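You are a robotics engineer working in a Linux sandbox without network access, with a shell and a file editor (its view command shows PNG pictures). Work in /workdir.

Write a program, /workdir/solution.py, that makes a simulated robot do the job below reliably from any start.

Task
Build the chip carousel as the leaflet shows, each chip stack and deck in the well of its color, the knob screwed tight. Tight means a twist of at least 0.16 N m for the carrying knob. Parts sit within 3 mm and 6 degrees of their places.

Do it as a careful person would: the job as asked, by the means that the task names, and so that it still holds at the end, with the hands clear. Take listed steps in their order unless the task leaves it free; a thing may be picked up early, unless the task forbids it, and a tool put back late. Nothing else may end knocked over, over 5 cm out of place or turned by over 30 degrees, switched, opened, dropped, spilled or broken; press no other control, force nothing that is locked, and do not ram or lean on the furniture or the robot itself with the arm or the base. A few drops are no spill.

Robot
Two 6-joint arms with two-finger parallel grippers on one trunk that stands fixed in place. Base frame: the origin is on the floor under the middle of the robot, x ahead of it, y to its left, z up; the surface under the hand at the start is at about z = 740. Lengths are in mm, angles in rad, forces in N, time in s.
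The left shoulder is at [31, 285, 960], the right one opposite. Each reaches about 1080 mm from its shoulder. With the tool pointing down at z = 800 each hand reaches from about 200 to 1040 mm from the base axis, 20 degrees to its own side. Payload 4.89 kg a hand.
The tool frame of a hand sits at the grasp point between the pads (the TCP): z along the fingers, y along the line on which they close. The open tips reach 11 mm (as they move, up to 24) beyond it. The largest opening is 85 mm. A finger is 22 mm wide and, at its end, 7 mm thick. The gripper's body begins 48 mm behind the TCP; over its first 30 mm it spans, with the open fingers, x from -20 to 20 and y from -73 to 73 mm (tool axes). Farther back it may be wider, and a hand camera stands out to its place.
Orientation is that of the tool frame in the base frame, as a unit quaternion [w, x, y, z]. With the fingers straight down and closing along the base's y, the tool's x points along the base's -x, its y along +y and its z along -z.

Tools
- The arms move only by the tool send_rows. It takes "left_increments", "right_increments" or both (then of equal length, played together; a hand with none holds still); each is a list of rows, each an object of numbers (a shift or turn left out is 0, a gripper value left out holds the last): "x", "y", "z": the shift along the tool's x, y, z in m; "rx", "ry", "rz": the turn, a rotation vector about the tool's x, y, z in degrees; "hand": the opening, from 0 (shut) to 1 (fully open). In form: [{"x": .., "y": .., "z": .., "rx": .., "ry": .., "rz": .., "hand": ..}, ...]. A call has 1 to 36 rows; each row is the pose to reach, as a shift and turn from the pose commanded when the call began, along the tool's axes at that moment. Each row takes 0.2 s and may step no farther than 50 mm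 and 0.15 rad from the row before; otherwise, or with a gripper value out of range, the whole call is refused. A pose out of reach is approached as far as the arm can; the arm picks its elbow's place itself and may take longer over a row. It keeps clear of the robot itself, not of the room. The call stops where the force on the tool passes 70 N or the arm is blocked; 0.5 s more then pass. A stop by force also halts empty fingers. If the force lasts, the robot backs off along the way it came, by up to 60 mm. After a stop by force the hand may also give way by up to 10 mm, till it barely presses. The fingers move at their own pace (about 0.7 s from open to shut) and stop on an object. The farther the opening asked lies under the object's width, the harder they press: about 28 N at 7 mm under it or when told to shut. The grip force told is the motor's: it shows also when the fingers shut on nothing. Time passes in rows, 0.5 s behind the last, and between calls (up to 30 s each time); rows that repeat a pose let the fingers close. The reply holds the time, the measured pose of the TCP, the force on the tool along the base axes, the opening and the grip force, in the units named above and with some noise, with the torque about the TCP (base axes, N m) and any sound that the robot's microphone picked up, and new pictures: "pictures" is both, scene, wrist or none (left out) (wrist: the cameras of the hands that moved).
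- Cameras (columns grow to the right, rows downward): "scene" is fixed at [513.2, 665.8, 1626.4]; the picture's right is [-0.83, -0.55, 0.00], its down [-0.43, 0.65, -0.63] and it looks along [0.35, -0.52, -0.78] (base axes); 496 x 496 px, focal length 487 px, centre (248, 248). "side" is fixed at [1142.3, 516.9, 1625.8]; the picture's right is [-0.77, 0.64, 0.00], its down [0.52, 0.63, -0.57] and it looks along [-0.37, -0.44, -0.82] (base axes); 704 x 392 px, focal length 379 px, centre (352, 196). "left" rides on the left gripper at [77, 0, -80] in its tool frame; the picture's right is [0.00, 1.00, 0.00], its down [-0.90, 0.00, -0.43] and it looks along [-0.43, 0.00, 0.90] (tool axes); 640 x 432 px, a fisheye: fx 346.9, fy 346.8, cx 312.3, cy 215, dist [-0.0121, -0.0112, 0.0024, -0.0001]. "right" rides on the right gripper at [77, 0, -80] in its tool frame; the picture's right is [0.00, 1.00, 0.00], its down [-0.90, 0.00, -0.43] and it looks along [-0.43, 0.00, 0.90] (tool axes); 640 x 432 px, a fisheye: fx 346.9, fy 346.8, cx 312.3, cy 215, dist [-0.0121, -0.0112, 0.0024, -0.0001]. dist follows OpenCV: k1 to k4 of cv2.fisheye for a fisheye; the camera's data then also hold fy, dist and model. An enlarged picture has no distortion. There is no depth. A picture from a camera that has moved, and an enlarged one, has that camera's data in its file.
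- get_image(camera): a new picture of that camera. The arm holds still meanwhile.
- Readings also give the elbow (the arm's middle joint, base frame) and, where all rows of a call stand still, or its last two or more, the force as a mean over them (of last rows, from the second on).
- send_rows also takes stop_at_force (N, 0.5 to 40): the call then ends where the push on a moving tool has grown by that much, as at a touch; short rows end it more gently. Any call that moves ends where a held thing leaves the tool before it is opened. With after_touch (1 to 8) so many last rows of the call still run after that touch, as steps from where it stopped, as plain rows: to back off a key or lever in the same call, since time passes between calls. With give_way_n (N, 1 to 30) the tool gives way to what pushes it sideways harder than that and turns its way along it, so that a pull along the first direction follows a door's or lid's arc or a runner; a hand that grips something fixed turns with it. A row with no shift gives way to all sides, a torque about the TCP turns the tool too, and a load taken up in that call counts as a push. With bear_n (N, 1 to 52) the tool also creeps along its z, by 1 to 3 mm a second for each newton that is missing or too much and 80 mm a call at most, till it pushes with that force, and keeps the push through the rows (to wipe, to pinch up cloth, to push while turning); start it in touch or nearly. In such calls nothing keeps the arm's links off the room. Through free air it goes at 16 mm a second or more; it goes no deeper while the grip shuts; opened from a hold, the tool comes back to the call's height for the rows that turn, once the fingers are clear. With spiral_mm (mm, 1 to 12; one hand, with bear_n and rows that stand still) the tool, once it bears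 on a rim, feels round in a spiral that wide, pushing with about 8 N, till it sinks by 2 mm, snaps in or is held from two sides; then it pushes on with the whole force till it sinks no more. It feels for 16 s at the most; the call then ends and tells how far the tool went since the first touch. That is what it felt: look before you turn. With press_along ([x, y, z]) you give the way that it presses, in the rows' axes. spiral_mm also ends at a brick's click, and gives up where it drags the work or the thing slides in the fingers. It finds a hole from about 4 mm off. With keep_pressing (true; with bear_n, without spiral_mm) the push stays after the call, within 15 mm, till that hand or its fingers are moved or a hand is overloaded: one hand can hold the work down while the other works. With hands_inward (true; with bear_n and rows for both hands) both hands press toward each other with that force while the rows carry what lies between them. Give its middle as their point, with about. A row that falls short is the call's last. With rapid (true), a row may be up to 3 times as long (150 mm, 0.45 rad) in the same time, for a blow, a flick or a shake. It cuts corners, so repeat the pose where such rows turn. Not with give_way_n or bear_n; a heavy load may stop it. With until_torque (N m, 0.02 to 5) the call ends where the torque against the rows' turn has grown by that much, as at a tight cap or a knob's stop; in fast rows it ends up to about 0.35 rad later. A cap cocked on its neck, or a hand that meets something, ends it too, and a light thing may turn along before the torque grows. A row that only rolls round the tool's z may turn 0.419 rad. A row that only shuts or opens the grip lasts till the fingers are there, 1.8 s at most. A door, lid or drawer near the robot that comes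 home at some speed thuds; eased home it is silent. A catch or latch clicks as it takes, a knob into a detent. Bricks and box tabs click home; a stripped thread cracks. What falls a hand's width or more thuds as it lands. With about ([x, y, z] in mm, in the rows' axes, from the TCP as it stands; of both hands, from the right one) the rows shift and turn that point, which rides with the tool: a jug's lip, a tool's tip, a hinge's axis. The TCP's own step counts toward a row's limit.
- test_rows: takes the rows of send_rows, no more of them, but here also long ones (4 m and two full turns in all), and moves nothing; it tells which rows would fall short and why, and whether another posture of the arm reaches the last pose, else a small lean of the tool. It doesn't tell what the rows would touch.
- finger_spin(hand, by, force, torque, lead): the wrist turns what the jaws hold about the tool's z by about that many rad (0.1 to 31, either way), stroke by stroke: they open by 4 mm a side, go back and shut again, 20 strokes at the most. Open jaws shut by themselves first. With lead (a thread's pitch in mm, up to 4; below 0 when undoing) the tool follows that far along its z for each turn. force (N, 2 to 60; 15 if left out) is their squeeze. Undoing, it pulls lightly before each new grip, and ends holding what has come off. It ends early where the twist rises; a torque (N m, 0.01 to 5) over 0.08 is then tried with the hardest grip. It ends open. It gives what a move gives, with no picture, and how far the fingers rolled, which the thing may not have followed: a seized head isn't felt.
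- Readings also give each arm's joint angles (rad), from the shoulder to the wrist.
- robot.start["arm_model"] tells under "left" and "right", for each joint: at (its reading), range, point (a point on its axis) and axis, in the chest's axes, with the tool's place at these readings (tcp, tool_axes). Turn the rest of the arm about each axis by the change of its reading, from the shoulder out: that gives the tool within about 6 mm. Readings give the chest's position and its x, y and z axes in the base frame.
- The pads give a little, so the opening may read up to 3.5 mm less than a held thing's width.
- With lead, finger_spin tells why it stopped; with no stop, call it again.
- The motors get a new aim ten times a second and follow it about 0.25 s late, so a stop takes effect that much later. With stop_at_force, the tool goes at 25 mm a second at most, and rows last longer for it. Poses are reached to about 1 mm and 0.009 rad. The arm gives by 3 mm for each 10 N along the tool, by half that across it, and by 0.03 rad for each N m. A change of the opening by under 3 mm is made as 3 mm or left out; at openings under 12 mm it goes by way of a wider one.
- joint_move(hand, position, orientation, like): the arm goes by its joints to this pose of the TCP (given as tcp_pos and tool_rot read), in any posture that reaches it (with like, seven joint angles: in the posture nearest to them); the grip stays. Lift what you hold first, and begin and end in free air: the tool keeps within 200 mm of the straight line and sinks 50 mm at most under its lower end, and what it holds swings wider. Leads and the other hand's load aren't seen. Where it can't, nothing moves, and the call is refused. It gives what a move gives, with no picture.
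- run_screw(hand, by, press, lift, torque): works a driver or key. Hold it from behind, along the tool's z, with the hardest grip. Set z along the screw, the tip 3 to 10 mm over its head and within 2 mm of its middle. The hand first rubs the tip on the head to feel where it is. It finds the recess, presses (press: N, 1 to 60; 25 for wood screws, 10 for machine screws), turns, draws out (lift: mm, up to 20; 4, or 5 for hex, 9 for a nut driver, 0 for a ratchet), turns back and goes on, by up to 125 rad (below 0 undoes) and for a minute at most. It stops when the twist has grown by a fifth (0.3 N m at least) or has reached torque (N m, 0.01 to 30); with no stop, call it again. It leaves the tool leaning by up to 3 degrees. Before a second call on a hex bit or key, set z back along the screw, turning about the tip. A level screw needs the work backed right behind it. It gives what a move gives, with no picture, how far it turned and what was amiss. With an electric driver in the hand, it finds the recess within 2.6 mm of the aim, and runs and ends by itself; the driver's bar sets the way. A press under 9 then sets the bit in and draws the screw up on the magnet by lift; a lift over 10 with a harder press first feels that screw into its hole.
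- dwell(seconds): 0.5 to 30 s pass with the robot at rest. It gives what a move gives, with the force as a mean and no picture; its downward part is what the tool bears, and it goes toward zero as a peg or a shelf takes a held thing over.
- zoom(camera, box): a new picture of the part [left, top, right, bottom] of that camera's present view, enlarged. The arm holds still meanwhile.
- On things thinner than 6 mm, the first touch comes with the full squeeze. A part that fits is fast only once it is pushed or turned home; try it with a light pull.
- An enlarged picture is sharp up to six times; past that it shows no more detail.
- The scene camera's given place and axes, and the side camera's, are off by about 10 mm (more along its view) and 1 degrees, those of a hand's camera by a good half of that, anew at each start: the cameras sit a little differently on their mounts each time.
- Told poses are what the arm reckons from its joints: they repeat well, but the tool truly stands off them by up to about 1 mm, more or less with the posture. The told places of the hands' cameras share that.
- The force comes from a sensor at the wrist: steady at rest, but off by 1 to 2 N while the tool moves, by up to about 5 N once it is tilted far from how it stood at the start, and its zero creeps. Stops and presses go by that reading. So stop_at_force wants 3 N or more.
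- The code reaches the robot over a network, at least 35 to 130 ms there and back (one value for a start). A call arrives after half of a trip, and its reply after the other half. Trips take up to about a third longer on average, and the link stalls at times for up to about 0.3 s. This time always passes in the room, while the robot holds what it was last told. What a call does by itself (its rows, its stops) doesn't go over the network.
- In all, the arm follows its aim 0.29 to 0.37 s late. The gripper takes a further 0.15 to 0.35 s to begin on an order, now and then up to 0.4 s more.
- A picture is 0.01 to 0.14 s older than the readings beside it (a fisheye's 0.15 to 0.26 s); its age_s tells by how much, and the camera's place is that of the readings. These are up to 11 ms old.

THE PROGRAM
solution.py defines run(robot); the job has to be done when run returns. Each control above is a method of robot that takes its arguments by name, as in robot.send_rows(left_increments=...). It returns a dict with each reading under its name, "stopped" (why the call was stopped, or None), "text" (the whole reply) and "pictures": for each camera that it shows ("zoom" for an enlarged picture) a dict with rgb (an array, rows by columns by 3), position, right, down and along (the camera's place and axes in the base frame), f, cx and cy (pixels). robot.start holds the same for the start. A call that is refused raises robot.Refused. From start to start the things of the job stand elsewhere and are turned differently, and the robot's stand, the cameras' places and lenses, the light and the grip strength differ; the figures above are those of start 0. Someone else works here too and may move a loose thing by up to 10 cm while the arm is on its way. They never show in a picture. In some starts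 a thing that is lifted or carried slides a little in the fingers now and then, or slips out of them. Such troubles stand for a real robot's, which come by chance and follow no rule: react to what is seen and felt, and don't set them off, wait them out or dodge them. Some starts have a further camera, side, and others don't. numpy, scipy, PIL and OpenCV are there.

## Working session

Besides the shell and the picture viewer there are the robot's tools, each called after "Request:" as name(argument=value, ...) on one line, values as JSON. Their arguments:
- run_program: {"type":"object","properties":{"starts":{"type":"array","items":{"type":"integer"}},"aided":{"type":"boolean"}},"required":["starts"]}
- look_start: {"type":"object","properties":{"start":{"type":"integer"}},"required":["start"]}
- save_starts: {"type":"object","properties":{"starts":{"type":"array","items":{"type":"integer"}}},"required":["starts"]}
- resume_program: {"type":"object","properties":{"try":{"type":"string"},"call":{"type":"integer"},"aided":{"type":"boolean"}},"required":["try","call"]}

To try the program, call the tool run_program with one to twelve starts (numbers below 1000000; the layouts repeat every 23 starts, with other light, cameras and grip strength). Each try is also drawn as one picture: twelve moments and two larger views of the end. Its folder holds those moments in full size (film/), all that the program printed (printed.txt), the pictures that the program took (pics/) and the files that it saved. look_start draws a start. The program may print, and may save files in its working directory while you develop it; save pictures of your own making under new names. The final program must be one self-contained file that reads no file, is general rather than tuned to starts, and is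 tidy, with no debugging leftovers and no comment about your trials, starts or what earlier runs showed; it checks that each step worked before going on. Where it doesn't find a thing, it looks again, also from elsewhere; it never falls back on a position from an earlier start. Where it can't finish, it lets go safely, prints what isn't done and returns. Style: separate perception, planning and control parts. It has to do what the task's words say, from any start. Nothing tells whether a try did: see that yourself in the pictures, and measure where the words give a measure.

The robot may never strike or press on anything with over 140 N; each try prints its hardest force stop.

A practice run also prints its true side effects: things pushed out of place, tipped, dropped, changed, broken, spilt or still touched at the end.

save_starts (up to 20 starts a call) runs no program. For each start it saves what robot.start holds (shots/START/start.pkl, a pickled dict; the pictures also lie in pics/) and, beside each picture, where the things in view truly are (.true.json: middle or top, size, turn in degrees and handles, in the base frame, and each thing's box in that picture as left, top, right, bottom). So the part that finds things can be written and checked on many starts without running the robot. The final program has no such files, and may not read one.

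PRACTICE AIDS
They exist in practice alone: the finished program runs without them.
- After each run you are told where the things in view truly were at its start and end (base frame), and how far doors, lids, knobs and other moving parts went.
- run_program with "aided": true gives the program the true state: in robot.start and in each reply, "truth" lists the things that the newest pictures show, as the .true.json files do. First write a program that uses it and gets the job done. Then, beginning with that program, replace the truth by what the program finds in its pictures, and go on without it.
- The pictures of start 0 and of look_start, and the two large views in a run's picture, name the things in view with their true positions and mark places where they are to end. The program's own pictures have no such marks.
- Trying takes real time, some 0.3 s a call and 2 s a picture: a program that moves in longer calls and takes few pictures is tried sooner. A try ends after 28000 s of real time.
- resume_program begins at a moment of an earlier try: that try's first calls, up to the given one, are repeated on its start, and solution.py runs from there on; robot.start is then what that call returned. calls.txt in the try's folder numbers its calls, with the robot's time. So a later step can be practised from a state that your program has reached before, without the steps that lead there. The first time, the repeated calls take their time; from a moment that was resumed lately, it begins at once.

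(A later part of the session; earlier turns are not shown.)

Request:
run_program(starts=[23,24,25,26,27,28,29,30], aided=true)

```text
start 23: the program ran to its end; ended at 1582 s after 766 calls; force stops 0; side effects: none; picture: runs/021_start23/film.png
truly, at the start (base frame, mm): carousel foot middle [805.0, 100.0, 818.0], turned -90.0 degrees; ball race middle [591.0, 155.0, 745.0], turned 1.0 degrees; chip stack middle [602.0, -98.0, 760.0], turned 26.0 degrees; chip stack middle [633.0, 2.0, 760.0], turned 173.0 degrees; chip stack middle [726.0, -221.0, 760.0], turned -70.0 degrees; chip stack middle [668.0, 127.0, 760.0], turned -154.0 degrees; chip stack middle [749.0, -97.0, 760.0], turned 146.0 degrees; chip stack middle [930.0, -158.0, 760.0], turned -159.0 degrees; card deck middle [912.0, -56.0, 785.0], turned 61.0 degrees; card deck middle [932.0, -282.0, 785.0], turned -145.0 degrees; chip drum middle [709.0, 412.0, 790.0], turned 149.0 degrees; deck cover middle [936.0, 280.0, 748.0], turned -77.0 degrees; carrying knob middle [954.0, 123.0, 753.0], turned -128.0 degrees
truly, at the end (base frame, mm): carousel foot middle [805.0, 100.0, 818.0], turned -90.0 degrees; ball race middle [805.0, 100.0, 763.0], turned -42.0 degrees; chip stack middle [770.0, 164.0, 815.0], turned 137.0 degrees; chip stack middle [732.0, 101.0, 815.0], turned -157.0 degrees; chip stack middle [768.0, 38.0, 815.0], turned -105.0 degrees; chip stack middle [841.0, 36.0, 815.0], turned 110.0 degrees; chip stack middle [879.0, 100.0, 815.0], turned -66.0 degrees; chip stack middle [844.0, 164.0, 815.0], turned 169.0 degrees; card deck middle [831.0, 116.0, 819.0], turned 119.0 degrees; card deck middle [780.0, 87.0, 819.0], turned -60.0 degrees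; chip drum middle [805.0, 101.0, 818.0], turned 119.0 degrees; deck cover middle [804.0, 100.0, 876.0], turned -60.0 degrees; carrying knob middle [805.0, 100.0, 898.0], turned -52.0 degrees
INJECT ball race after 5 rows at [656.1 135.2 903.3]
ball race: dropped
INJECT green stack after 3 rows at [657.4 130.9 817.1]
drum: dropped
INJECT red stack after 6 rows at [631.6   2.8 824.7]
red stack: dropped
INJECT yellow stack after 4 rows at [788.  -39.8 920.2]
yellow stack: dropped
INJECT white stack after 4 rows at [ 624.4 -106.6  891.4]
white stack: dropped
INJECT black stack after 6 rows at [ 935.1 -139.1  835.3]
black stack: dropped
INJECT cover after 5 rows at [935.8 279.8 798.6]
cover: dropped
INJECT knob after 3 rows at [953.5 122.9 784.6]
knob: dropped
INJECT carousel [-56.5  73.5   0. ] knob
knob: the carousel isn't where it was
The carousel is built and its knob is tight.
calls 766 cpu 117

start 24: the program ran to its end; ended at 1480 s after 700 calls; force stops 0; side effects: none; picture: runs/021_start24/film.png
truly, at the start (base frame, mm): carousel foot middle [705.0, 50.0, 818.0], turned -90.0 degrees; ball race middle [587.0, 228.0, 745.0], turned 169.0 degrees; chip stack middle [512.0, 30.0, 760.0], turned -14.0 degrees; chip stack middle [866.0, 51.0, 760.0], turned 169.0 degrees; chip stack middle [840.0, -277.0, 760.0], turned 117.0 degrees; chip stack middle [870.0, -117.0, 760.0], turned 44.0 degrees; chip stack middle [650.0, -184.0, 760.0], turned -9.0 degrees; chip stack middle [531.0, -215.0, 760.0], turned -127.0 degrees; card deck middle [580.0, -108.0, 785.0], turned -3.0 degrees; card deck middle [681.0, -273.0, 785.0], turned 52.0 degrees; chip drum middle [665.0, 436.0, 790.0], turned 35.0 degrees; deck cover middle [838.0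, 218.0, 748.0], turned -94.0 degrees; carrying knob middle [671.0, 193.0, 753.0], turned 170.0 degrees
truly, at the end (base frame, mm): carousel foot middle [705.0, 50.0, 818.0], turned -90.0 degrees; ball race middle [704.0, 50.0, 763.0], turned -167.0 degrees; chip stack middle [779.0, 51.0, 815.0], turned -147.0 degrees; chip stack middle [741.0, 115.0, 815.0], turned -111.0 degrees; chip stack middle [667.0, 114.0, 815.0], turned -89.0 degrees; chip stack middle [632.0, 50.0, 815.0], turned -164.0 degrees; chip stack middle [669.0, -13.0, 815.0], turned 147.0 degrees; chip stack middle [743.0, -13.0, 815.0], turned -164.0 degrees; card deck middle [706.0, 21.0, 819.0], turned 0.0 degrees; card deck middle [704.0, 79.0, 819.0], turned 0.0 degrees; chip drum middle [705.0, 50.0, 818.0], turned 0.0 degrees; deck cover middle [705.0, 50.0, 876.0], turned -70.0 degrees; carrying knob middle [705.0, 50.0, 898.0], turned 119.0 degrees
INJECT ball race after 4 rows at [607.3 205.  899.7]
ball race: dropped
INJECT red deck after 5 rows at [686.9  -3.7 947.3]
red deck: dropped
red deck: the yellow stack isn't where it was
INJECT red stack after 5 rows at [865.5  51.3 814.7]
red stack: dropped
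INJECT carousel [-29.3  81.8   0. ] red stack
red stack: the carousel isn't where it was
INJECT white stack after 3 rows at [511.2  30.2 792.3]
white stack: dropped
INJECT yellow stack after 3 rows at [ 684.3 -189.4  791.7]
yellow stack: dropped
INJECT blue stack after 5 rows at [774.9 -63.2 934.2]
blue stack: dropped
cover: it slipped out of the fingers
The carousel is built and its knob is tight.
calls 700 cpu 104

start 25: the program ran to its end; ended at 1463 s after 722 calls; force stops 2, the hardest at 70 N; side effects: none; picture: runs/021_start25/film.png
truly, at the start (base frame, mm): carousel foot middle [505.0, -47.0, 818.0], turned -39.0 degrees; ball race middle [477.0, 166.0, 745.0], turned -151.0 degrees; chip stack middle [689.0, -71.0, 760.0], turned 29.0 degrees; chip stack middle [424.0, -256.0, 760.0], turned -50.0 degrees; chip stack middle [771.0, -9.0, 760.0], turned -173.0 degrees; chip stack middle [573.0, -354.0, 760.0], turned -48.0 degrees; chip stack middle [702.0, -217.0, 760.0], turned 22.0 degrees; chip stack middle [797.0, -110.0, 760.0], turned 70.0 degrees; card deck middle [519.0, -231.0, 785.0], turned -88.0 degrees; card deck middle [883.0, -265.0, 785.0], turned 120.0 degrees; chip drum middle [537.0, 450.0, 790.0], turned -32.0 degrees; deck cover middle [771.0, 176.0, 748.0], turned -82.0 degrees; carrying knob middle [555.0, 259.0, 753.0], turned -124.0 degrees; leaflet middle [957.0, 55.0, 873.0], turned -90.0 degrees
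truly, at the end (base frame, mm): carousel foot middle [505.0, -47.0, 818.0], turned -39.0 degrees; ball race middle [506.0, -48.0, 763.0], turned -106.0 degrees; chip stack middle [525.0, -119.0, 816.0], turned -45.0 degrees; chip stack middle [475.0, -250.0, 781.0], turned 165.0 degrees; chip stack middle [558.0, 6.0, 816.0], turned -120.0 degrees; chip stack middle [487.0, 23.0, 815.0], turned -89.0 degrees; chip stack middle [435.0, -29.0, 815.0], turned -15.0 degrees; chip stack middle [455.0, -99.0, 815.0], turned 31.0 degrees; card deck middle [478.0, -55.0, 819.0], turned 105.0 degrees; card deck middle [534.0, -39.0, 820.0], turned 105.0 degrees; chip drum middle [506.0, -47.0, 818.0], turned -75.0 degrees; deck cover middle [771.0, 176.0, 748.0], turned -82.0 degrees; carrying knob middle [555.0, 259.0, 753.0], turned -124.0 degrees
INJECT red deck after 3 rows at [ 517.4 -202.4  923.2]
red deck: dropped
INJECT white stack after 5 rows at [688.9 -71.9 813.5]
white stack: dropped
INJECT red stack after 6 rows at [ 514.  -250.1  843.4]
red stack: dropped
green stack: the right arm fell short of its goal (stopped in row 3 (right hand): the force on the tool passed its limit at 70 N (the readings are from after the stop); the commanded pose is now the measured one)
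green stack: something lies in the way on the table
green stack: the right arm fell short of its goal (stopped in row 26 (right hand): the force on the tool passed its limit at 70 N (the readings are from after the stop); the commanded pose is now the measured one)
INJECT green stack after 6 rows at [ 605.9 -257.9  811. ]
green stack: dropped
Stopped: found no way to set in the red stack
Not done: red stack, cover, knob
calls 722 cpu 108

start 26: the program ran to its end; ended at 1519 s after 727 calls; force stops 0; side effects: cc knob was dropped, not set down; cc yellow was dropped, not set down; cc drum was dropped, not set down; picture: runs/021_start26/film.png
truly, at the start (base frame, mm): carousel foot middle [738.0, 206.0, 818.0], turned -89.0 degrees; ball race middle [727.0, 364.0, 745.0], turned -94.0 degrees; chip stack middle [556.0, 3.0, 760.0], turned 44.0 degrees; chip stack middle [914.0, 10.0, 760.0], turned 82.0 degrees; chip stack middle [822.0, -174.0, 760.0], turned -150.0 degrees; chip stack middle [652.0, -172.0, 760.0], turned -50.0 degrees; chip stack middle [915.0, 181.0, 760.0], turned -53.0 degrees; chip stack middle [918.0, -82.0, 760.0], turned -101.0 degrees; card deck middle [782.0, 46.0, 785.0], turned -83.0 degrees; card deck middle [564.0, 249.0, 785.0], turned 170.0 degrees; chip drum middle [720.0, 567.0, 790.0], turned -77.0 degrees; deck cover middle [923.0, 364.0, 748.0], turned -170.0 degrees; carrying knob middle [895.0, 83.0, 753.0], turned 108.0 degrees
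truly, at the end (base frame, mm): carousel foot middle [738.0, 206.0, 818.0], turned -89.0 degrees; ball race middle [738.0, 206.0, 763.0], turned -63.0 degrees; chip stack middle [719.0, 135.0, 815.0], turned 47.0 degrees; chip stack middle [792.0, 155.0, 815.0], turned 38.0 degrees; chip stack middle [809.0, 227.0, 815.0], turned -141.0 degrees; chip stack middle [755.0, 279.0, 815.0], turned -119.0 degrees; chip stack middle [685.0, 258.0, 815.0], turned 164.0 degrees; chip stack middle [667.0, 186.0, 815.0], turned 9.0 degrees; card deck middle [710.0, 214.0, 819.0], turned -104.0 degrees; card deck middle [766.0, 200.0, 819.0], turned 76.0 degrees; chip drum middle [738.0, 207.0, 818.0], turned -104.0 degrees; deck cover middle [738.0, 207.0, 876.0], turned 176.0 degrees; carrying knob middle [738.0, 206.0, 898.0], turned -140.0 degrees
ball race: it slipped out of the fingers
INJECT drum after 5 rows at [737.8 503.9 954.2]
drum: dropped
INJECT blue deck after 4 rows at [581.4 245.3 953. ]
blue deck: dropped
INJECT yellow stack after 6 rows at [853.5 204.  941.1]
yellow stack: dropped
INJECT white stack after 5 rows at [554.3   3.6 813.8]
white stack: dropped
INJECT carousel [ 36.  -29.8   0. ] knob
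knob: the carousel isn't where it was
INJECT knob after 6 rows at [801.4 141.  905.9]
knob: dropped
The carousel is built and its knob is tight.
calls 727 cpu 121

start 27: the program ran to its end; ended at 1035 s after 520 calls; force stops 0; side effects: none; picture: runs/021_start27/film.png
truly, at the start (base frame, mm): carousel foot middle [755.0, 200.0, 818.0], turned -90.0 degrees; ball race middle [910.0, 170.0, 745.0], turned -90.0 degrees; chip stack middle [595.0, -115.0, 760.0], turned -104.0 degrees; chip stack middle [582.0, 218.0, 760.0], turned -43.0 degrees; chip stack middle [921.0, 73.0, 760.0], turned 29.0 degrees; chip stack middle [803.0, 45.0, 760.0], turned 77.0 degrees; chip stack middle [532.0, 31.0, 760.0], turned -135.0 degrees; chip stack middle [729.0, -73.0, 760.0], turned 133.0 degrees; card deck middle [692.0, 74.0, 785.0], turned 23.0 degrees; card deck middle [883.0, -39.0, 785.0], turned -97.0 degrees; chip drum middle [695.0, 425.0, 790.0], turned 79.0 degrees; deck cover middle [888.0, 358.0, 748.0], turned -93.0 degrees; carrying knob middle [693.0, -167.0, 753.0], turned 122.0 degrees
truly, at the end (base frame, mm): carousel foot middle [755.0, 200.0, 818.0], turned -90.0 degrees; ball race middle [755.0, 201.0, 763.0], turned -30.0 degrees; chip stack middle [793.0, 265.0, 815.0], turned -64.0 degrees; chip stack middle [719.0, 264.0, 815.0], turned -27.0 degrees; chip stack middle [682.0, 200.0, 815.0], turned 143.0 degrees; chip stack middle [774.0, 84.0, 759.0], turned -95.0 degrees; chip stack middle [794.0, 137.0, 815.0], turned 150.0 degrees; chip stack middle [829.0, 201.0, 815.0], turned 161.0 degrees; card deck middle [781.0, 186.0, 819.0], turned -120.0 degrees; card deck middle [731.0, 214.0, 819.0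], turned -120.0 degrees; chip drum middle [756.0, 200.0, 818.0], turned 60.0 degrees; deck cover middle [888.0, 358.0, 748.0], turned -93.0 degrees; carrying knob middle [693.0, -167.0, 753.0], turned 122.0 degrees
INJECT red deck after 4 rows at [741.6 126.5 919.7]
red deck: dropped
INJECT green stack after 7 rows at [773.3 -14.2 859.8]
green stack: dropped
INJECT blue stack after 5 rows at [905.3 164.4 859.3]
blue stack: dropped
INJECT black stack after 4 rows at [711.6 -33.5 823.1]
black stack: dropped
INJECT white stack after 4 rows at [ 594.1 -115.5  802.5]
white stack: dropped
Stopped: found no way to set in the green stack
Not done: green stack, cover, knob
calls 520 cpu 105

start 28: the program ran to its end; ended at 1373 s after 640 calls; force stops 0; side effects: none; picture: runs/021_start28/film.png
truly, at the start (base frame, mm): carousel foot middle [755.0, 150.0, 818.0], turned -90.0 degrees; ball race middle [955.0, 150.0, 745.0], turned -153.0 degrees; chip stack middle [764.0, -20.0, 760.0], turned -144.0 degrees; chip stack middle [944.0, 28.0, 760.0], turned 148.0 degrees; chip stack middle [515.0, -128.0, 760.0], turned 42.0 degrees; chip stack middle [608.0, 251.0, 760.0], turned -131.0 degrees; chip stack middle [569.0, 120.0, 760.0], turned 176.0 degrees; chip stack middle [733.0, -205.0, 760.0], turned 96.0 degrees; card deck middle [919.0, -195.0, 785.0], turned -21.0 degrees; card deck middle [560.0, -44.0, 785.0], turned 20.0 degrees; chip drum middle [702.0, 528.0, 790.0], turned 151.0 degrees; deck cover middle [912.0, 312.0, 748.0], turned -87.0 degrees; carrying knob middle [884.0, 156.0, 753.0], turned 123.0 degrees
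truly, at the end (base frame, mm): carousel foot middle [755.0, 150.0, 818.0], turned -90.0 degrees; ball race middle [755.0, 150.0, 763.0], turned -138.0 degrees; chip stack middle [718.0, 215.0, 815.0], turned 148.0 degrees; chip stack middle [681.0, 151.0, 815.0], turned -136.0 degrees; chip stack middle [718.0, 87.0, 815.0], turned -150.0 degrees; chip stack middle [791.0, 85.0, 815.0], turned 148.0 degrees; chip stack middle [829.0, 149.0, 815.0], turned -110.0 degrees; chip stack middle [793.0, 213.0, 815.0], turned -152.0 degrees; card deck middle [781.0, 165.0, 819.0], turned 119.0 degrees; card deck middle [729.0, 136.0, 819.0], turned 120.0 degrees; chip drum middle [755.0, 150.0, 818.0], turned 119.0 degrees; deck cover middle [754.0, 150.0, 876.0], turned -106.0 degrees; carrying knob middle [755.0, 150.0, 898.0], turned -101.0 degrees
INJECT red deck after 6 rows at [ 919.  -194.4  849.8]
red deck: dropped
INJECT green stack after 5 rows at [600.6 285.  884.7]
green stack: dropped
INJECT carousel [-80.1  31.4   0. ] green stack
green stack: the carousel isn't where it was
INJECT yellow stack after 6 rows at [684.   91.  934.2]
yellow stack: dropped
The carousel is built and its knob is tight.
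calls 640 cpu 95

start 29: the program ran to its end; ended at 1405 s after 690 calls; force stops 0; side effects: cc white was dropped, not set down; cc yellow was dropped, not set down; cc knob was dropped, not set down; picture: runs/021_start29/film.png
truly, at the start (base frame, mm): carousel foot middle [705.0, 150.0, 818.0], turned -90.0 degrees; ball race middle [551.0, 144.0, 745.0], turned -52.0 degrees; chip stack middle [480.0, -97.0, 760.0], turned 21.0 degrees; chip stack middle [836.0, -73.0, 760.0], turned 80.0 degrees; chip stack middle [711.0, -55.0, 760.0], turned -9.0 degrees; chip stack middle [841.0, 188.0, 760.0], turned 23.0 degrees; chip stack middle [618.0, -91.0, 760.0], turned 41.0 degrees; chip stack middle [530.0, 279.0, 760.0], turned 159.0 degrees; card deck middle [630.0, -245.0, 785.0], turned 36.0 degrees; card deck middle [841.0, 85.0, 785.0], turned 178.0 degrees; chip drum middle [645.0, 496.0, 790.0], turned -118.0 degrees; deck cover middle [872.0, 309.0, 748.0], turned -91.0 degrees; carrying knob middle [861.0, 13.0, 753.0], turned 18.0 degrees
truly, at the end (base frame, mm): carousel foot middle [705.0, 150.0, 818.0], turned -90.0 degrees; ball race middle [706.0, 150.0, 763.0], turned -49.0 degrees; chip stack middle [641.0, 114.0, 815.0], turned 131.0 degrees; chip stack middle [705.0, 76.0, 815.0], turned -45.0 degrees; chip stack middle [769.0, 112.0, 815.0], turned 167.0 degrees; chip stack middle [770.0, 186.0, 815.0], turned 21.0 degrees; chip stack middle [706.0, 224.0, 815.0], turned -4.0 degrees; chip stack middle [642.0, 187.0, 815.0], turned 163.0 degrees; card deck middle [692.0, 175.0, 819.0], turned 29.0 degrees; card deck middle [719.0, 124.0, 819.0], turned -150.0 degrees; chip drum middle [705.0, 150.0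, 818.0], turned -151.0 degrees; deck cover middle [705.0, 150.0, 876.0], turned -106.0 degrees; carrying knob middle [705.0, 150.0, 898.0], turned -71.0 degrees
INJECT carousel [-68.3   4.    0. ] red deck
red deck: the carousel isn't where it was
INJECT blue stack after 6 rows at [711.4 -55.8 824.3]
blue stack: dropped
INJECT yellow stack after 5 rows at [611.1  59.8 948.6]
yellow stack: dropped
INJECT white stack after 7 rows at [ 546.4 -107.2  858. ]
white stack: dropped
INJECT knob after 6 rows at [763.1 116.8 914.2]
knob: dropped
The carousel is built and its knob is tight.
calls 690 cpu 112

start 30: the program ran to its end; ended at 1481 s after 771 calls; force stops 0; side effects: none; picture: runs/021_start30/film.png
truly, at the start (base frame, mm): carousel foot middle [805.0, 50.0, 818.0], turned -90.0 degrees; ball race middle [973.0, 22.0, 745.0], turned -167.0 degrees; chip stack middle [688.0, -342.0, 760.0], turned -32.0 degrees; chip stack middle [790.0, -167.0, 760.0], turned -6.0 degrees; chip stack middle [961.0, -73.0, 760.0], turned -159.0 degrees; chip stack middle [648.0, 144.0, 760.0], turned -124.0 degrees; chip stack middle [815.0, -286.0, 760.0], turned 95.0 degrees; chip stack middle [644.0, -253.0, 760.0], turned 54.0 degrees; card deck middle [678.0, 2.0, 785.0], turned 70.0 degrees; card deck middle [916.0, -294.0, 785.0], turned -123.0 degrees; chip drum middle [746.0, 355.0, 790.0], turned 55.0 degrees; deck cover middle [975.0, 163.0, 748.0], turned -82.0 degrees; carrying knob middle [908.0, -172.0, 753.0], turned 164.0 degrees
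truly, at the end (base frame, mm): carousel foot middle [805.0, 50.0, 818.0], turned -90.0 degrees; ball race middle [805.0, 49.0, 763.0], turned 157.0 degrees; chip stack middle [858.0, 102.0, 815.0], turned -105.0 degrees; chip stack middle [786.0, 121.0, 815.0], turned 150.0 degrees; chip stack middle [734.0, 69.0, 815.0], turned -89.0 degrees; chip stack middle [754.0, -1.0, 815.0], turned -147.0 degrees; chip stack middle [824.0, -21.0, 815.0], turned -93.0 degrees; chip stack middle [877.0, 31.0, 815.0], turned -90.0 degrees; card deck middle [827.0, 30.0, 819.0], turned 45.0 degrees; card deck middle [785.0, 71.0, 819.0], turned -136.0 degrees; chip drum middle [805.0, 50.0, 818.0], turned 45.0 degrees; deck cover middle [805.0, 50.0, 876.0], turned -53.0 degrees; carrying knob middle [764.0, -71.0, 753.0], turned -31.0 degrees
ball race: it slipped out of the fingers
INJECT ball race after 6 rows at [914.4  26.3 907.3]
ball race: dropped
INJECT red deck after 7 rows at [786.9  15.7 965.1]
red deck: dropped
blue deck: the blue stack isn't where it was
INJECT blue deck after 6 rows at [ 916.9 -294.9  850.2]
blue deck: dropped
INJECT red stack after 5 rows at [ 779.  -146.6  833.7]
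red stack: dropped
cover: it slipped out of the fingers
INJECT carousel [ 2.7 74.2  0. ] knob
knob: the right arm has no clear way
INJECT knob after 3 rows at [ 908.5 -172.6  830.4]
knob: dropped
knob: the fingers met something on their way down
knob: the fingers met something on their way down
knob: the left arm fell short of its goal (None)
knob: the left arm fell short of its goal (None)
knob: the fingers met something on their way down
knob: the fingers met something on their way down
knob: the left arm fell short of its goal (None)
Stopped: found no way to set in the knob
Not done: knob
calls 771 cpu 109
```

```bash
cd /workdir; grep -n "INJECT\|!!\|INSTALL\|->" runs/021_start30/trace.txt | tail -60 | cut -c1-220
```

```text
165:   -> left final=True cost0.0 w58.6 g(0, 0, 31) tilt0/0 to[826.1  31.  819.6] 0.1s
182:INJECT red deck [786.9  15.7 965.1]
183:!! set_in dropped
229:INSTALL blue deck
234:   -> right final=True cost1.3 w58.6 g(0, 0, 31) tilt10/10 to[785.3  71.8 820.3] 0.0s
242:!! pick the blue stack isn't where it was
253:   -> right final=True cost2.0 w58.6 g(0, 0, 31) tilt10/10 to[785.3  71.8 820.3] 0.0s
265:INJECT blue deck [ 916.9 -294.9  850.2]
266:!! pick dropped
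280:   -> right final=False cost1.4 w18 g(0, 0, 31) tilt0/0 to[ 658.8 -103.4  785.6] 0.3s
308:   -> left final=True cost0.0 w58.6 g(0, 0, 31) tilt0/0 to[785.3  71.8 820.3] 0.1s
344:INSTALL red deck
356:   -> left final=False cost2.9 w58.6 g(0, 0, 0) tilt45/45 to[733.8 256.6 785.6] 0.8s
380:   -> left final=True cost0.4 w58.6 g(0, 0, 31) tilt0/0 to[826.3  31.1 819.7] 0.1s
406:INSTALL green stack
411:   -> left final=False cost2.7 w39 g(0, 0, 0) tilt30/60 to[673.8 196.6 781.5] 0.8s
435:   -> left final=True cost0.0 w39 g(0, 0, 26) tilt0/0 to[756.6  -3.7 816. ] 0.5s
460:INSTALL blue stack
462:   -> right final=False cost3.2 w39 g(0, 0, 0) tilt32/60 to[ 673.8 -103.4  781.5] 0.8s
487:   -> left final=True cost0.0 w39 g(0, 0, 26) tilt0/0 to[733.8  66.4 816.3] 0.6s
516:INSTALL red stack
521:   -> right final=False cost2.8 w39 g(0, 0, 0) tilt40/50 to[ 778.8 -148.4  781.5] 0.7s
546:   -> left final=True cost0.1 w39 g(0, 0, 26) tilt10/10 to[783.5 121.2 816. ] 0.4s
561:INJECT red stack [ 779.  -146.6  833.7]
562:!! pick dropped
573:   -> left final=True cost0.2 w39 g(0, 0, 10) tilt10/10 to[783.5 121.2 816. ] 0.4s
603:INSTALL yellow stack
608:   -> right final=False cost2.8 w39 g(0, 0, 0) tilt30/60 to[ 778.8 -148.4  781.5] 0.6s
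634:   -> left final=True cost0.1 w39 g(0, 0, 26) tilt10/10 to[827.6 -19.6 816.6] 0.5s
664:INSTALL black stack
669:   -> left final=False cost2.4 w39 g(0, 0, 0) tilt50/40 to[658.8 -88.4 781.5] 1.0s
694:   -> left final=True cost0.1 w39 g(0, 0, 26) tilt10/10 to[876.8  33.8 815.8] 0.6s
720:INSTALL white stack
725:   -> right final=False cost2.5 w39 g(0, 0, 0) tilt45/45 to[ 748.8 -148.4  781.5] 0.6s
750:   -> left final=True cost0.1 w39 g(0, 0, 26) tilt10/10 to[856.6 104.  815.7] 0.5s
776:INSTALL cover
781:   -> left final=True cost0.2 w32 g(0, 0, 10) tilt20/20 to[806.2  50.3 868.7] 0.2s
793:!! pick it slipped out of the fingers
804:   -> left final=True cost0.7 w32 g(0, 0, 10) tilt20/20 to[806.2  50.3 868.7] 0.2s
831:INSTALL knob
836:   -> right final=True cost1.5 w32 g(0, 0, 14) tilt0/0 to[805.9  50.5 886.1] 0.1s
850:INJECT carousel [ 2.7 74.2  0. ]
851:!! set_in the right arm has no clear way
854:INJECT knob [ 908.5 -172.6  830.4]
855:!! back_off dropped
866:   -> right final=False cost2.7 w32 g(0, 0, 13) tilt40/50 to[763.8 -73.4 740. ] 0.4s
890:   -> left final=True cost0.0 w32 g(0, 0, 14) tilt0/0 to[808.6 124.7 886.1] 0.2s
897:!! pick the fingers met something on their way down
904:   -> left final=True cost0.1 w32 g(0, 0, 13) tilt0/0 to[808.6 124.7 886.1] 0.2s
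910:!! pick the fingers met something on their way down
917:   -> left final=True cost0.4 w32 g(0, 0, 14) tilt0/0 to[808.6 124.7 886.1] 0.2s
920:!! pick the left arm fell short of its goal (None)
924:   -> left final=True cost0.5 w32 g(0, 0, 13) tilt0/0 to[808.6 124.7 886.1] 0.2s
927:!! pick the left arm fell short of its goal (None)
931:   -> left final=True cost0.8 w32 g(0, 0, 14) tilt0/0 to[808.6 124.7 886.1] 0.2s
937:!! pick the fingers met something on their way down
944:   -> left final=True cost0.9 w32 g(0, 0, 13) tilt0/0 to[808.6 124.7 886.1] 0.2s
950:!! pick the fingers met something on their way down
957:   -> left final=True cost1.2 w32 g(0, 0, 14) tilt0/0 to[808.6 124.7 886.1] 0.2s
960:!! pick the left arm fell short of its goal (None)
```

```bash
cd /workdir; tail -32 runs/021_start27/trace.txt | grep -v GLANCE | cut -c1-220; echo; grep -n "INJECT" runs/021_start27/trace.txt
```

```text
  494 t978.8 l send_r n1  at[ 451.3  498.8 1082.2] w54.5 F[0.1 0.1 0.1] T[0. 0. 0.] 
  495 t984.4 l send_r n24  at[637.1  11.9 877.3] w54.5 F[-0.3  0.2  0.3] T[-3. -3.  2.] 
  FIT#117 rest:measure STACK s0.67 c253 at[637.9  11.1 782.3] d[ 0.1 -0.3  0.5] r[0. 0. 0.] ERR[-0.1  0.1  1.3] tilt0/0.0
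  498 t986.3 l send_r n3  at[637.7  10.9 879.2] w54.5 F[-0.4  0.  -0.4] T[-2. -6.  0.] 
  499 t990.7 l send_r n18 {'stop_at_force': 4.0} at[638.3  11.7 819.1] w54.5 F[-0.3  0.   0.8] T[-2. -3.  1.] 
  FIT#118 rest:measure STACK s0.64 c253 at[638.1  11.  782.1] d[ 0.2 -0.1 -0.2] r[0. 0. 0.] ERR[0.1 0.  1.1] tilt0/0.0
  501 t992.5 l send_r n4 {'stop_at_force': 4.0} at[637.5  11.2 817.1] w54.5 F[-0.8  0.2  0.5] T[ -3. -10.   3.] 
  502 t994.6 l send_r n1  at[637.5  11.2 817.2] w38.4 F[-0.4  0.   0.3] T[-6. -2.  2.] 
  503 t995.5 l send_r n1  at[637.5  11.2 817.2] w38.4 F[-0.6  0.5  0.4] T[-3. -8.  2.] 
  504 t997.9 l send_r n8  at[637.3  11.1 878.1] w38.4 F[-0.7  0.1 -2.4] T[  0. -10.  -1.] 
SET_IN left 
  505 t1002.5 l send_r n19  at[791.8 264.  998.3] w38.4 F[ 0.   0.3 -1.6] T[-3. -1.  1.] 
  FIT#119 rest:measure ASM s0.71 c1386 at[755.9 200.4 818.1] d[ 0.5 -0.  -0.2] r[ 0.  0. -0.] ERR[0.9 0.4 0.1] tilt0/0.0
  FIT#120 held:measure_hold STACK s0.74 c212 at[792.5 264.5 963.3] d[ 0.3 -0.2  0.2] r[ 0.  0. -0.] ERR[ 0.5 -0.5  0.3] tilt0/0.4
  508 t1005.0 l send_r n3  at[791.5 265.1 997.6] w38.4 F[-0.3  0.2 -1.6] T[-2. -5.  1.] 
  509 t1010.5 l send_r n24 {'stop_at_force': 4.0} at[791.5 265.  890.8] w38.4 F[-0.6  0.5 -2.1] T[-7. -9.  0.] 
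  FIT#121 rest:measure ASM s0.70 c1184 at[756.  200.4 818.2] d[0.1 0.  0.1] r[ 0.  0. -0.] ERR[1.  0.4 0.2] tilt0/0.0
  FIT#122 held:measure_hold STACK s0.69 c212 at[792.3 265.1 855.8] d[ 0. -0. -0.] r[-0.  0. -0.] ERR[0.3 0.1 0.8] tilt0/0.1
  512 t1012.8 l send_r n3  at[792.2 263.9 885.8] w38.4 F[-0.4 -0.1 -2.1] T[ 3. -6.  2.] 
  513 t1017.2 l send_r n18 {'stop_at_force': 4.0} at[792.  264.2 871. ] w38.4 F[-0.5  0.2 -1.8] T[-3. -7.  3.] 
  514 t1019.1 l send_r n6 {'stop_at_force': 4.0} at[791.7 264.8 856.2] w38.4 F[-0.5  0.2 -1.6] T[ 1. -7.  1.] 
  515 t1022.0 l send_r n14 {'stop_at_force': 4.0} at[791.9 264.8 851.4] w38.4 F[-0.3  0.2 -1.2] T[-3. -4.  2.] stopped in row 11 (left hand): TOUCH
  516 t1023.3 l send_r n1  at[792.  264.8 851.5] w54.0 F[-0.6  0.5  0.7] T[ -6. -10.   1.] 
  517 t1027.1 l send_r n15  at[791.7 264.5 998.1] w54.0 F[-0.4  0.1  0.2] T[-3. -4.  0.] 
  FIT#123 seat:is_seated STACK s0.70 c165 at[792.6 264.7 817.5] d[-0.  -0.2  1.7] r[-0.3  0.1 -0. ] ERR[-0.4 -0.3  2.5] tilt0/0.3
INSTALL green stack
NEXT_TRANSFER green stack   
   -> None 0.7s
BACK_OFF
  519 t1031.2 l send_r n9  at[ 792.   264.9 1047.8] w54.0 F[-0.6  0.3 -0.5] T[ -3. -10.  -1.] 
  520 t1035.3 l send_r n17  at[ 449.4  498.8 1081.4] w54.0 F[0.5 0.1 0.1] T[-1.  8. -1.] 

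126:INJECT red deck [741.6 126.5 919.7]
252:INJECT green stack [773.3 -14.2 859.8]
343:INJECT blue stack [905.3 164.4 859.3]
454:INJECT black stack [711.6 -33.5 823.1]
579:INJECT white stack [ 594.1 -115.5  802.5]
```

```bash
cd /workdir; sed -n '836,915p' runs/021_start30/trace.txt | grep -v GLANCE | cut -c1-200
```

```text
   -> right final=True cost1.5 w32 g(0, 0, 14) tilt0/0 to[805.9  50.5 886.1] 0.1s
PICK right knob right
  692 t1335.1 l send_r n33  at[ 452.4  502.  1078.2] w46.0 F[0.8 0.3 0.4] T[-5. 11. -1.] 
  693 t1336.4 r send_r n1  at[ 449.2 -499.5 1079. ] w46.9 F[ 0.3 -0.8 -0.8] T[16.  3.  1.] 
  694 t1342.4 r send_r n26  at[ 908.2 -170.7  822.9] w46.9 F[ 0.5 -0.3  0. ] T[7. 6. 2.] 
  FIT#166 rest:measure KNOB s0.76 c76 at[ 908.2 -172.8  753.5] d[-0.4 -2.1 -0.6] r[0. 0. 0.] ERR[ 0.2 -0.8  0.5] tilt0/0.0
  697 t1343.9 r send_r n3  at[ 908.7 -173.   820.6] w46.9 F[ 0.   0.3 -0.7] T[-1.  0.  1.] 
  698 t1347.6 r send_r n15 {'stop_at_force': 4.0} at[ 908.  -172.9  769.4] w46.9 F[-0.2  0.   0.1] T[ 3. -3.  0.] 
  FIT#167 rest:measure KNOB s0.83 c72 at[ 908.1 -173.   754. ] d[-0.1 -0.2  0.4] r[0. 0. 0.] ERR[ 0.1 -1.   1. ] tilt0/0.0
  700 t1349.1 r send_r n3 {'stop_at_force': 4.0} at[ 906.9 -173.1  767.4] w46.9 F[ 0.6  0.4 -0.4] T[-2.  7.  2.] 
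  701 t1350.7 r send_r n1  at[ 906.9 -173.1  767.3] w31.7 F[ 0.5 -0.1 -0.3] T[3. 7. 2.] 
  702 t1351.5 r send_r n1  at[ 906.9 -173.1  767.3] w31.7 F[ 0.7  0.4 -0.3] T[-3. 12.  1.] 
  703 t1353.7 r send_r n7  at[ 907.1 -172.8  822.2] w31.7 F[ 0.2  0.3 -2.3] T[-3.  2.  1.] 
SET_IN right 
INJECT carousel [ 2.7 74.2  0. ]
!! set_in the right arm has no clear way
BACK_OFF
  704 t1355.0 r send_r n3  at[ 907.3 -172.9  843.7] w42.0 F[-0.1  0.2 -1.3] T[ 0. -2.  1.] 
INJECT knob [ 908.5 -172.6  830.4]
!! back_off dropped
BACK_OFF
  705 t1357.5 r send_r n9  at[ 907.1 -172.7  893. ] w42.0 F[ 0.3 -0.5 -0.3] T[10.  4.  3.] 
FIND knob
  706 t1359.0 r send_r n4  at[ 894.5 -178.2  916.8] w42.0 F[ 1.1  0.2 -0.7] T[ 1. 14.  2.] 
  IDENTIFY knob 1 (array([908.7, -88.7, 756.5]), array([ 1. ,  0.2, -0. ]))
  FIT#168 find KNOB s0.00 c0 at[921.4 -86.3 755.7] d[0. 0. 0.] r[0. 0. 0.] ERR[ 2.4  1.7 -0.3] tilt86/92.1
INSPECT knob
  708 t1361.0 r send_r n5  at[ 870.7 -105.   904.3] w42.0 F[ 0.6 -1.  -0.8] T[17.  4.  7.] 
  FIT#169 rest:inspect KNOB s0.71 c90 at[918.7 -89.5 756.4] d[-2.7 -3.2  0.7] r[  -1.    -2.4 -108.8] ERR[-0.3 -1.5  0.4] tilt86/90.0
NEXT_TRANSFER knob   
   -> right final=False cost2.7 w32 g(0, 0, 13) tilt40/50 to[763.8 -73.4 740. ] 0.4s
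PICK right knob right
  710 t1363.5 r send_r n1  at[ 870.7 -105.1  904.2] w47.3 F[ 0.6 -0.8 -0.7] T[14.  4.  7.] 
  711 t1368.4 r send_r n21  at[ 917.4 -102.1  827.8] w47.3 F[ 0.7 -0.4 -1.1] T[15. 10. 10.] 
  FIT#170 rest:measure KNOB s0.84 c74 at[918.4 -88.8 756.6] d[-0.3  0.7  0.2] r[-0.3 -2.1  0.1] ERR[-0.6 -0.8  0.6] tilt86/90.0
  714 t1370.0 r send_r n3  at[ 916.1 -101.5  827.7] w47.3 F[ 0.1  0.7 -1.5] T[7. 0. 3.] 
  715 t1373.9 r send_r n16 {'stop_at_force': 4.0} at[ 916.  -101.4  773.9] w47.3 F[ 1.1  0.7 -0.7] T[-1. 14. 12.] 
  FIT#171 rest:measure KNOB s0.90 c85 at[918.4 -88.7 756.6] d[-0.   0.1  0. ] r[-0.1 -0.7  0.1] ERR[-0.6 -0.7  0.6] tilt86/90.0
  717 t1375.4 r send_r n3 {'stop_at_force': 4.0} at[ 915.7 -100.3  772.4] w47.3 F[0.7 0.7 0. ] T[-6. 10.  9.] 
  718 t1377.6 r send_r n1  at[ 915.6 -100.4  772.5] w31.7 F[0.8 0.3 0. ] T[-4. 12. 10.] 
  719 t1378.5 r send_r n1  at[ 915.6 -100.4  772.5] w31.7 F[0.5 0.6 0. ] T[-6.  9.  6.] 
  720 t1380.6 r send_r n7  at[ 916.2 -100.   828.7] w31.7 F[ 0.2  0.  -2.2] T[9. 4. 5.] 
SET_DOWN right 
  721 t1386.5 r send_r n26  at[748.6 -78.9 799.8] w31.7 F[-0.6 -1.8 -1.5] T[18. -9. 22.] 
  FIT#172 held:measure_hold KNOB s0.92 c57 at[763.2 -75.8 787.9] d[-0.7 -1.3  0.1] r[ 1.2 -4.9 -0. ] ERR[-0.8 -1.8  0.9] tilt4/4.8
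  724 t1388.4 r send_r n4  at[750.5 -76.6 791. ] w31.7 F[-0.1 -1.  -1.8] T[13. -7. 15.] 
  725 t1390.5 r send_r n7 {'stop_at_force': 4.0} at[750.7 -75.4 773.7] w31.7 F[ 0.8 -1.6 -0.9] T[17. 11. 25.] 
  726 t1393.8 r send_r n17 {'stop_at_force': 4.0} at[750.4 -75.6 767.4] w31.7 F[ 0.3 -1.5 -1.2] T[ 19. -12.  18.] stopped in row 13 (right hand): TOUCH
  727 t1395.1 r send_r n1  at[750.4 -75.6 767.4] w46.9 F[ 0.4 -1.4 -1. ] T[20. -6. 20.] 
  728 t1397.2 r send_r n7  at[750.6 -75.7 820.8] w46.9 F[-0.3 -2.1 -1.3] T[ 25. -18.  24.] 
INSPECT knob
  729 t1399.1 r send_r n6  at[714.4 -92.  899.6] w46.9 F[ 0.1 -0.8 -0.6] T[14. -2.  6.] 
  FIT#173 rest:inspect KNOB s0.75 c76 at[765.1 -72.  753.6] d[1.  1.4 0.6] r[0. 0. 0.] ERR[ 1.1 -1.   0.6] tilt0/0.0
NEXT_TRANSFER knob   
   -> left final=True cost0.0 w32 g(0, 0, 14) tilt0/0 to[808.6 124.7 886.1] 0.2s
PICK left knob left
  731 t1405.1 r send_r n21  at[ 448.9 -499.1 1079.9] w46.9 F[ 0.1  0.6 -0.5] T[-5.  2. -1.] 
  732 t1412.5 l send_r n33  at[764.5 -72.2 820.5] w46.0 F[ 0.5 -0.4  1. ] T[6. 7. 0.] 
  FIT#174 rest:measure KNOB s0.75 c73 at[765.6 -70.7 753.3] d[ 0.6  1.5 -0.3] r[0. 0. 0.] ERR[1.6 0.3 0.3] tilt0/0.0
  735 t1414.0 l send_r n3  at[765.3 -70.8 821.8] w46.0 F[ 0.5 -0.2  0.8] T[ 2. 10. -2.] 
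  736 t1416.5 l send_r n16 {'stop_at_force': 4.0} at[764.8 -70.5 794.9] w46.0 F[ 0.4 -0.8  1.2] T[-1. 11.  0.] stopped in row 9 (left hand): TOUCH
!! pick the fingers met something on their way down
BACK_OFF
  737 t1419.0 l send_r n9  at[764.7 -70.1 845.1] w46.0 F[0.8 0.2 0.1] T[-6. 11. -2.] 
INSPECT knob
  738 t1420.5 l send_r n4  at[751.6 -66.2 908.2] w46.0 F[0.3 0.1 0.3] T[-3.  8. -2.] 
  FIT#175 rest:inspect KNOB s0.78 c73 at[765.6 -70.8 753.1] d[ 0.  -0.1 -0.2] r[0. 0. 0.] ERR[1.6 0.2 0.1] tilt0/0.0
NEXT_TRANSFER knob   
   -> left final=True cost0.1 w32 g(0, 0, 13) tilt0/0 to[808.6 124.7 886.1] 0.2s
PICK left knob left
  740 t1423.4 l send_r n5  at[766.  -70.7 822.3] w46.0 F[0.1 0.2 0.9] T[-6.  4. -2.] 
  FIT#176 rest:measure KNOB s0.77 c72 at[765.6 -70.5 753.5] d[-0.1  0.3  0.4] r[0. 0. 0.] ERR[1.6 0.5 0.5] tilt0/0.0
  743 t1425.0 l send_r n3  at[764.9 -70.1 823.7] w46.0 F[0.6 0.1 0.9] T[-2. 10. -3.] 
  744 t1427.6 l send_r n15 {'stop_at_force': 4.0} at[764.6 -70.2 795.3] w46.0 F[0.2 0.  1.1] T[-4.  2.  0.] stopped in row 10 (left hand): TOUCH
!! pick the fingers met something on their way down
BACK_OFF
  745 t1430.1 l send_r n9  at[765.4 -70.2 845.3] w46.0 F[ 0.5  0.1 -0.1] T[-3. 11. -2.] 
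INSPECT knob
  746 t1431.6 l send_r n4  at[751.6 -65.1 907.8] w46.0 F[-0.1 -0.4  0.5] T[ 4.  1. -3.] 
  FIT#177 rest:inspect KNOB s0.82 c72 at[765.8 -70.3 753.2] d[ 0.2  0.2 -0.3] r[ 0.  0. 30.] ERR[1.8 0.7 0.2] tilt0/0.0
```

```bash
cd /workdir; sed -n '248,290p' runs/021_start27/trace.txt | grep -v GLANCE | cut -c1-200; grep -n "green" runs/021_start27/trace.txt | grep -v GLANCE
```

```text
  222 t446.3 r send_r n7  at[806.9  36.4 834.6] w39.1 F[-0.8  1.  -2. ] T[-18. -11.   3.] 
SET_DOWN right 
  223 t448.5 r send_r n7  at[773.3 -22.6 876.9] w49.7 F[-1.3  0.2 -0.5] T[ -4. -16.  -5.] 
    TEXT right joints allow a turn about the tool's z of: [2.793, -3.142] | heard: thud
INJECT green stack [773.3 -14.2 859.8]
!! set_down dropped
BACK_OFF
  224 t451.2 r send_r n9  at[773.8 -22.4 926.4] w49.7 F[-1.3  0.7 -1.3] T[ -6. -14.  -5.] 
FIND green stack
  225 t453.7 r send_r n8  at[759.9 -18.7 916.1] w49.7 F[-0.2  0.7 -0.3] T[-11.  -6.   0.] 
  IDENTIFY green stack 1 (array([773.2,  82.8, 759.6]), array([ 1. , -0.1,  0. ]))
  FIT#47 find STACK s0.00 c0 at[773.2  82.8 759.4] d[0. 0. 0.] r[0. 0. 0.] ERR[-0.8 -0.2 -0.6] tilt90/90.0
INSPECT green stack
  227 t455.8 r send_r n5  at[768.8  72.3 916. ] w49.7 F[-0.3  0.7 -0.7] T[-12.  -6.   0.] 
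  FIT#48 rest:inspect STACK s0.87 c240 at[773.3  83.  759.9] d[0.1 0.2 0.5] r[ 0.   0.  -0.1] ERR[-0.7 -0.  -0.1] tilt90/90.0
NEXT_TRANSFER green stack   
   -> None 0.7s
INSTALL red stack
INSPECT red stack
  229 t460.5 r send_r n9  at[579.5 211.1 915. ] w49.7 F[-0.1  0.2 -1.1] T[-3. -3.  0.] 
  FIT#49 rest:inspect STACK s0.86 c266 at[581.3 218.3 759.9] d[ 0.1 -0.1  0.6] r[-0.   0.   0.1] ERR[-0.7  0.3 -0.1] tilt90/90.0
NEXT_TRANSFER red stack   
   -> left final=False cost2.6 w39 g(0, 0, 0) tilt40/50 to[681.9 387.2 781.5] 0.7s
PICK left red stack left
  231 t469.4 r send_r n33  at[ 451.3 -500.2 1077.8] w49.7 F[ 0.1  0.4 -0.5] T[-7.  1.  3.] 
  232 t470.8 l send_r n1  at[ 449.3  499.4 1079.7] w54.0 F[-0.3  0.4 -0.1] T[-6. -5.  1.] 
  233 t474.5 l send_r n15  at[575.9 213.9 833.2] w54.0 F[ 0.3 -0.4 -0.5] T[8. 2. 4.] 
  FIT#50 rest:measure STACK s0.84 c248 at[581.5 217.7 759.6] d[ 0.3 -0.6 -0.3] r[-0.  0. -0.] ERR[-0.5 -0.3 -0.4] tilt90/90.0
  236 t476.3 l send_r n3  at[577.  212.  835.2] w54.0 F[ 0.  -0.4 -0.6] T[ 7. -3.  4.] 
  237 t480.8 l send_r n19 {'stop_at_force': 4.0} at[576.8 212.2 770.5] w54.0 F[ 0.3 -0.8 -0.4] T[10.  1.  8.] 
  FIT#51 rest:measure STACK s0.81 c96 at[579.7 219.  759.6] d[-1.8  1.4 -0.1] r[-0.   0.   3.7] ERR[-2.3  1.  -0.4] tilt90/90.0
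  239 t482.6 l send_r n4 {'stop_at_force': 4.0} at[574.3 213.4 769.3] w54.0 F[ 0.4 -0.9 -0.7] T[14.  1. 11.] 
  240 t483.9 l send_r n1  at[574.4 213.3 769.6] w39.1 F[ 0.4 -0.6  2. ] T[ 23. -12.   7.] 
  241 t484.9 l send_r n1  at[574.2 213.3 769.6] w39.1 F[ 0.5 -0.6  0.9] T[ 27. -10.  11.] 
  242 t487.3 l send_r n8  at[574.8 213.1 834.8] w39.1 F[-0.3 -0.7 -3.5] T[ 14. -10.   2.] 
SET_DOWN left 
  243 t493.9 l send_r n29  at[691.2 390.1 825.2] w39.1 F[-0.8  1.5 -1.6] T[ -9. -17.  19.] 
  FIT#52 held:measure_hold STACK s0.91 c82 at[681.6 387.6 817.3] d[0.1 0.1 0.1] r[-0.3 -0.2 -0.2] ERR[-0.4 -0.4  1.3] tilt1/0.2
  246 t495.7 l send_r n3  at[691.2 390.1 814.4] w39.1 F[-0.9  1.4 -1.8] T[-10. -16.  20.] 
  247 t497.9 l send_r n7 {'stop_at_force': 4.0} at[691.5 389.2 797.7] w39.1 F[-1.   1.7 -1.7] T[-13. -19.  21.] 
  248 t501.0 l send_r n18 {'stop_at_force': 4.0} at[690.7 389.5 790.4] w39.1 F[-1.1  1.5  0.8] T[ -6. -14.  19.] stopped in row 13 (left hand): TOUCH
  249 t502.6 l send_r n1  at[690.7 389.5 790.4] w54.7 F[-0.9  1.4  0.7] T[ -9. -18.  17.] 
  250 t505.3 l send_r n10  at[690.5 389.4 878. ] w54.7 F[-0.8  0.9 -0.3] T[-7. -4.  9.] 
36:   -> leaflet[1093.7  188.2  873.4]1 carousel[754.3 199.9 817.7]1 ball race[909.4 170.2 745. ]1 drum[694.4 425.  790. ]1 blue deck[881.8 -38.2 785.5]1 red deck[691.3  73.7 785.6]1 white stack[ 594.7 -115.1  759.3]0 red stack[581.1 218.4 759.3]0 blue stack[920.   74.3 759.3]0 green stack[802.3  45.1 759.2]0 yellow stack[531.9  31.1 759.3]0 black stack[728.8 -72.7 759.2]0 cover[888.4 359.  748. ]1 knob[ 693.8 -167.8  753. ]1 26.9s
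231:INSTALL green stack
232:INSPECT green stack
235:NEXT_TRANSFER green stack   
237:PICK right green stack right
252:INJECT green stack [773.3 -14.2 859.8]
256:FIND green stack
258:  IDENTIFY green stack 1 (array([773.2,  82.8, 759.6]), array([ 1. , -0.1,  0. ]))
260:INSPECT green stack
263:NEXT_TRANSFER green stack   
322:INSTALL green stack
323:NEXT_TRANSFER green stack   
408:INSTALL green stack
409:NEXT_TRANSFER green stack   
502:INSTALL green stack
503:NEXT_TRANSFER green stack   
560:INSTALL green stack
561:NEXT_TRANSFER green stack   
644:INSTALL green stack
645:NEXT_TRANSFER green stack   
```

```bash
cd /workdir; grep -n "INJECT\|!!\|INSTALL\|->\|IDENTIFY\|FIND\|limit" runs/021_start25/trace.txt | tail -62 | cut -c1-200
```

```text
129:INJECT red deck [ 517.4 -202.4  923.2]
130:!! set_in dropped
133:FIND red deck
135:  IDENTIFY red deck 1 (array([ 521.9, -312. ,  769.3]), array([-0.,  1.,  0.]))
141:   -> right final=False cost4.1 w18 g(0, 0, 31) tilt35/55 to[ 574.5 -219.7  785.6] 4.2s
168:   -> left final=True cost0.4 w58.6 g(0, 0, 31) tilt0/0 to[477.5 -54.6 819.6] 0.1s
200:INSTALL blue deck
205:   -> right final=True cost1.2 w58.6 g(0, 0, 31) tilt0/0 to[533.3 -39.4 819.8] 0.1s
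234:INSTALL white stack
239:   -> right final=False cost3.0 w39 g(0, 0, 0) tilt35/55 to[ 574.5 -219.7  781.5] 1.0s
252:INJECT white stack [688.9 -71.9 813.5]
253:!! pick dropped
256:FIND white stack
258:  IDENTIFY white stack 1 (array([689.2, -66. , 759.7]), array([-0.5,  0.9,  0. ]))
264:   -> right final=False cost3.3 w39 g(0, 0, 10) tilt30/60 to[ 574.5 -219.7  781.5] 1.0s
292:   -> left final=True cost0.0 w39 g(0, 0, 26) tilt0/0 to[ 525.1 -118.4  815.9] 0.7s
322:INSTALL red stack
327:   -> right final=False cost2.6 w39 g(0, 0, 0) tilt55/35 to[ 514.5 -249.7  781.5] 1.0s
351:   -> left final=True cost0.0 w39 g(0, 0, 26) tilt0/0 to[576.9 -65.8 815.9] 0.7s
365:INJECT red stack [ 514.  -250.1  843.4]
366:!! pick dropped
369:FIND red stack
371:  IDENTIFY red stack 1 None
374:  IDENTIFY red stack 2 None
377:  IDENTIFY red stack 3 None
388:  IDENTIFY red stack 8 None
398:  IDENTIFY red stack 7 None
400:INSTALL yellow stack
405:   -> left final=False cost2.7 w39 g(0, 0, 0) tilt30/60 to[604.5 125.3 781.5] 1.2s
432:   -> left final=True cost0.0 w39 g(0, 0, 26) tilt0/0 to[434.  -28.4 815.9] 0.8s
459:INSTALL blue stack
464:   -> right final=False cost2.8 w39 g(0, 0, 0) tilt40/50 to[ 664.5 -174.7  781.5] 1.1s
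489:   -> left final=True cost0.0 w39 g(0, 0, 26) tilt0/0 to[557.6   5.3 815.9] 0.8s
517:INSTALL black stack
522:   -> left final=False cost2.6 w39 g(0, 0, 0) tilt30/60 to[604.5 125.3 781.5] 1.2s
548:   -> left final=True cost0.0 w39 g(0, 0, 26) tilt0/0 to[454.3 -99.7 815.6] 0.7s
575:INSTALL green stack
580:   -> right final=False cost2.6 w39 g(0, 0, 0) tilt40/50 to[ 544.5 -249.7  781.5] 0.9s
614:FIND green stack
616:  IDENTIFY green stack 1 (array([ 581.1, -251.6,  759.8]), array([ 1., -0.,  0.]))
622:   -> right final=False cost2.5 w39 g(0, 0, 0) tilt45/45 to[ 589.5 -234.7  781.5] 0.9s
636:  550 t1132.2 r send_r n3  at[ 579.4 -234.6  818.1] w39.2 F[  1.1   0.4 -18.2] T[  2. -53.  -3.] stopped in row 3 (right hand): the force on the tool passed its limit at 70 N (the readings are fro
637:!! set_down the right arm fell short of its goal (stopped in row 3 (right hand): the force on the tool passed its limit at 70 N (the readings are from after the stop); the commanded pose is now th
652:   -> right final=False cost2.8 w39 g(0, 0, 10) tilt40/50 to[ 589.5 -234.7  781.5] 1.1s
677:!! set_down something lies in the way on the table
692:   -> right final=False cost2.9 w39 g(0, 0, -10) tilt40/50 to[ 589.5 -234.7  781.5] 1.2s
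704:  607 t1239.2 r send_r n26  at[ 580.6 -235.1  831.5] w38.0 F[ 2.5 -0.6  2.9] T[ 7. 32.  4.] stopped in row 26 (right hand): the force on the tool passed its limit at 70 N (the readings are from af
705:!! set_down the right arm fell short of its goal (stopped in row 26 (right hand): the force on the tool passed its limit at 70 N (the readings are from after the stop); the commanded pose is now t
720:   -> right final=False cost3.1 w39 g(0, 0, 0) tilt40/50 to[ 589.5 -234.7  781.5] 0.9s
733:INJECT green stack [ 605.9 -257.9  811. ]
734:!! set_down dropped
737:FIND green stack
739:  IDENTIFY green stack 1 (array([ 572.1, -249.2,  759.7]), array([0.4, 0.9, 0. ]))
745:   -> right final=False cost3.2 w39 g(0, 0, 26) tilt40/50 to[ 589.5 -234.7  781.5] 1.1s
771:   -> left final=True cost0.0 w39 g(0, 0, 26) tilt0/0 to[486.1  24.1 816. ] 0.7s
798:INSTALL red stack
799:FIND red stack
801:  IDENTIFY red stack 1 None
804:  IDENTIFY red stack 2 None
807:  IDENTIFY red stack 3 None
818:  IDENTIFY red stack 8 None
828:  IDENTIFY red stack 7 None
```

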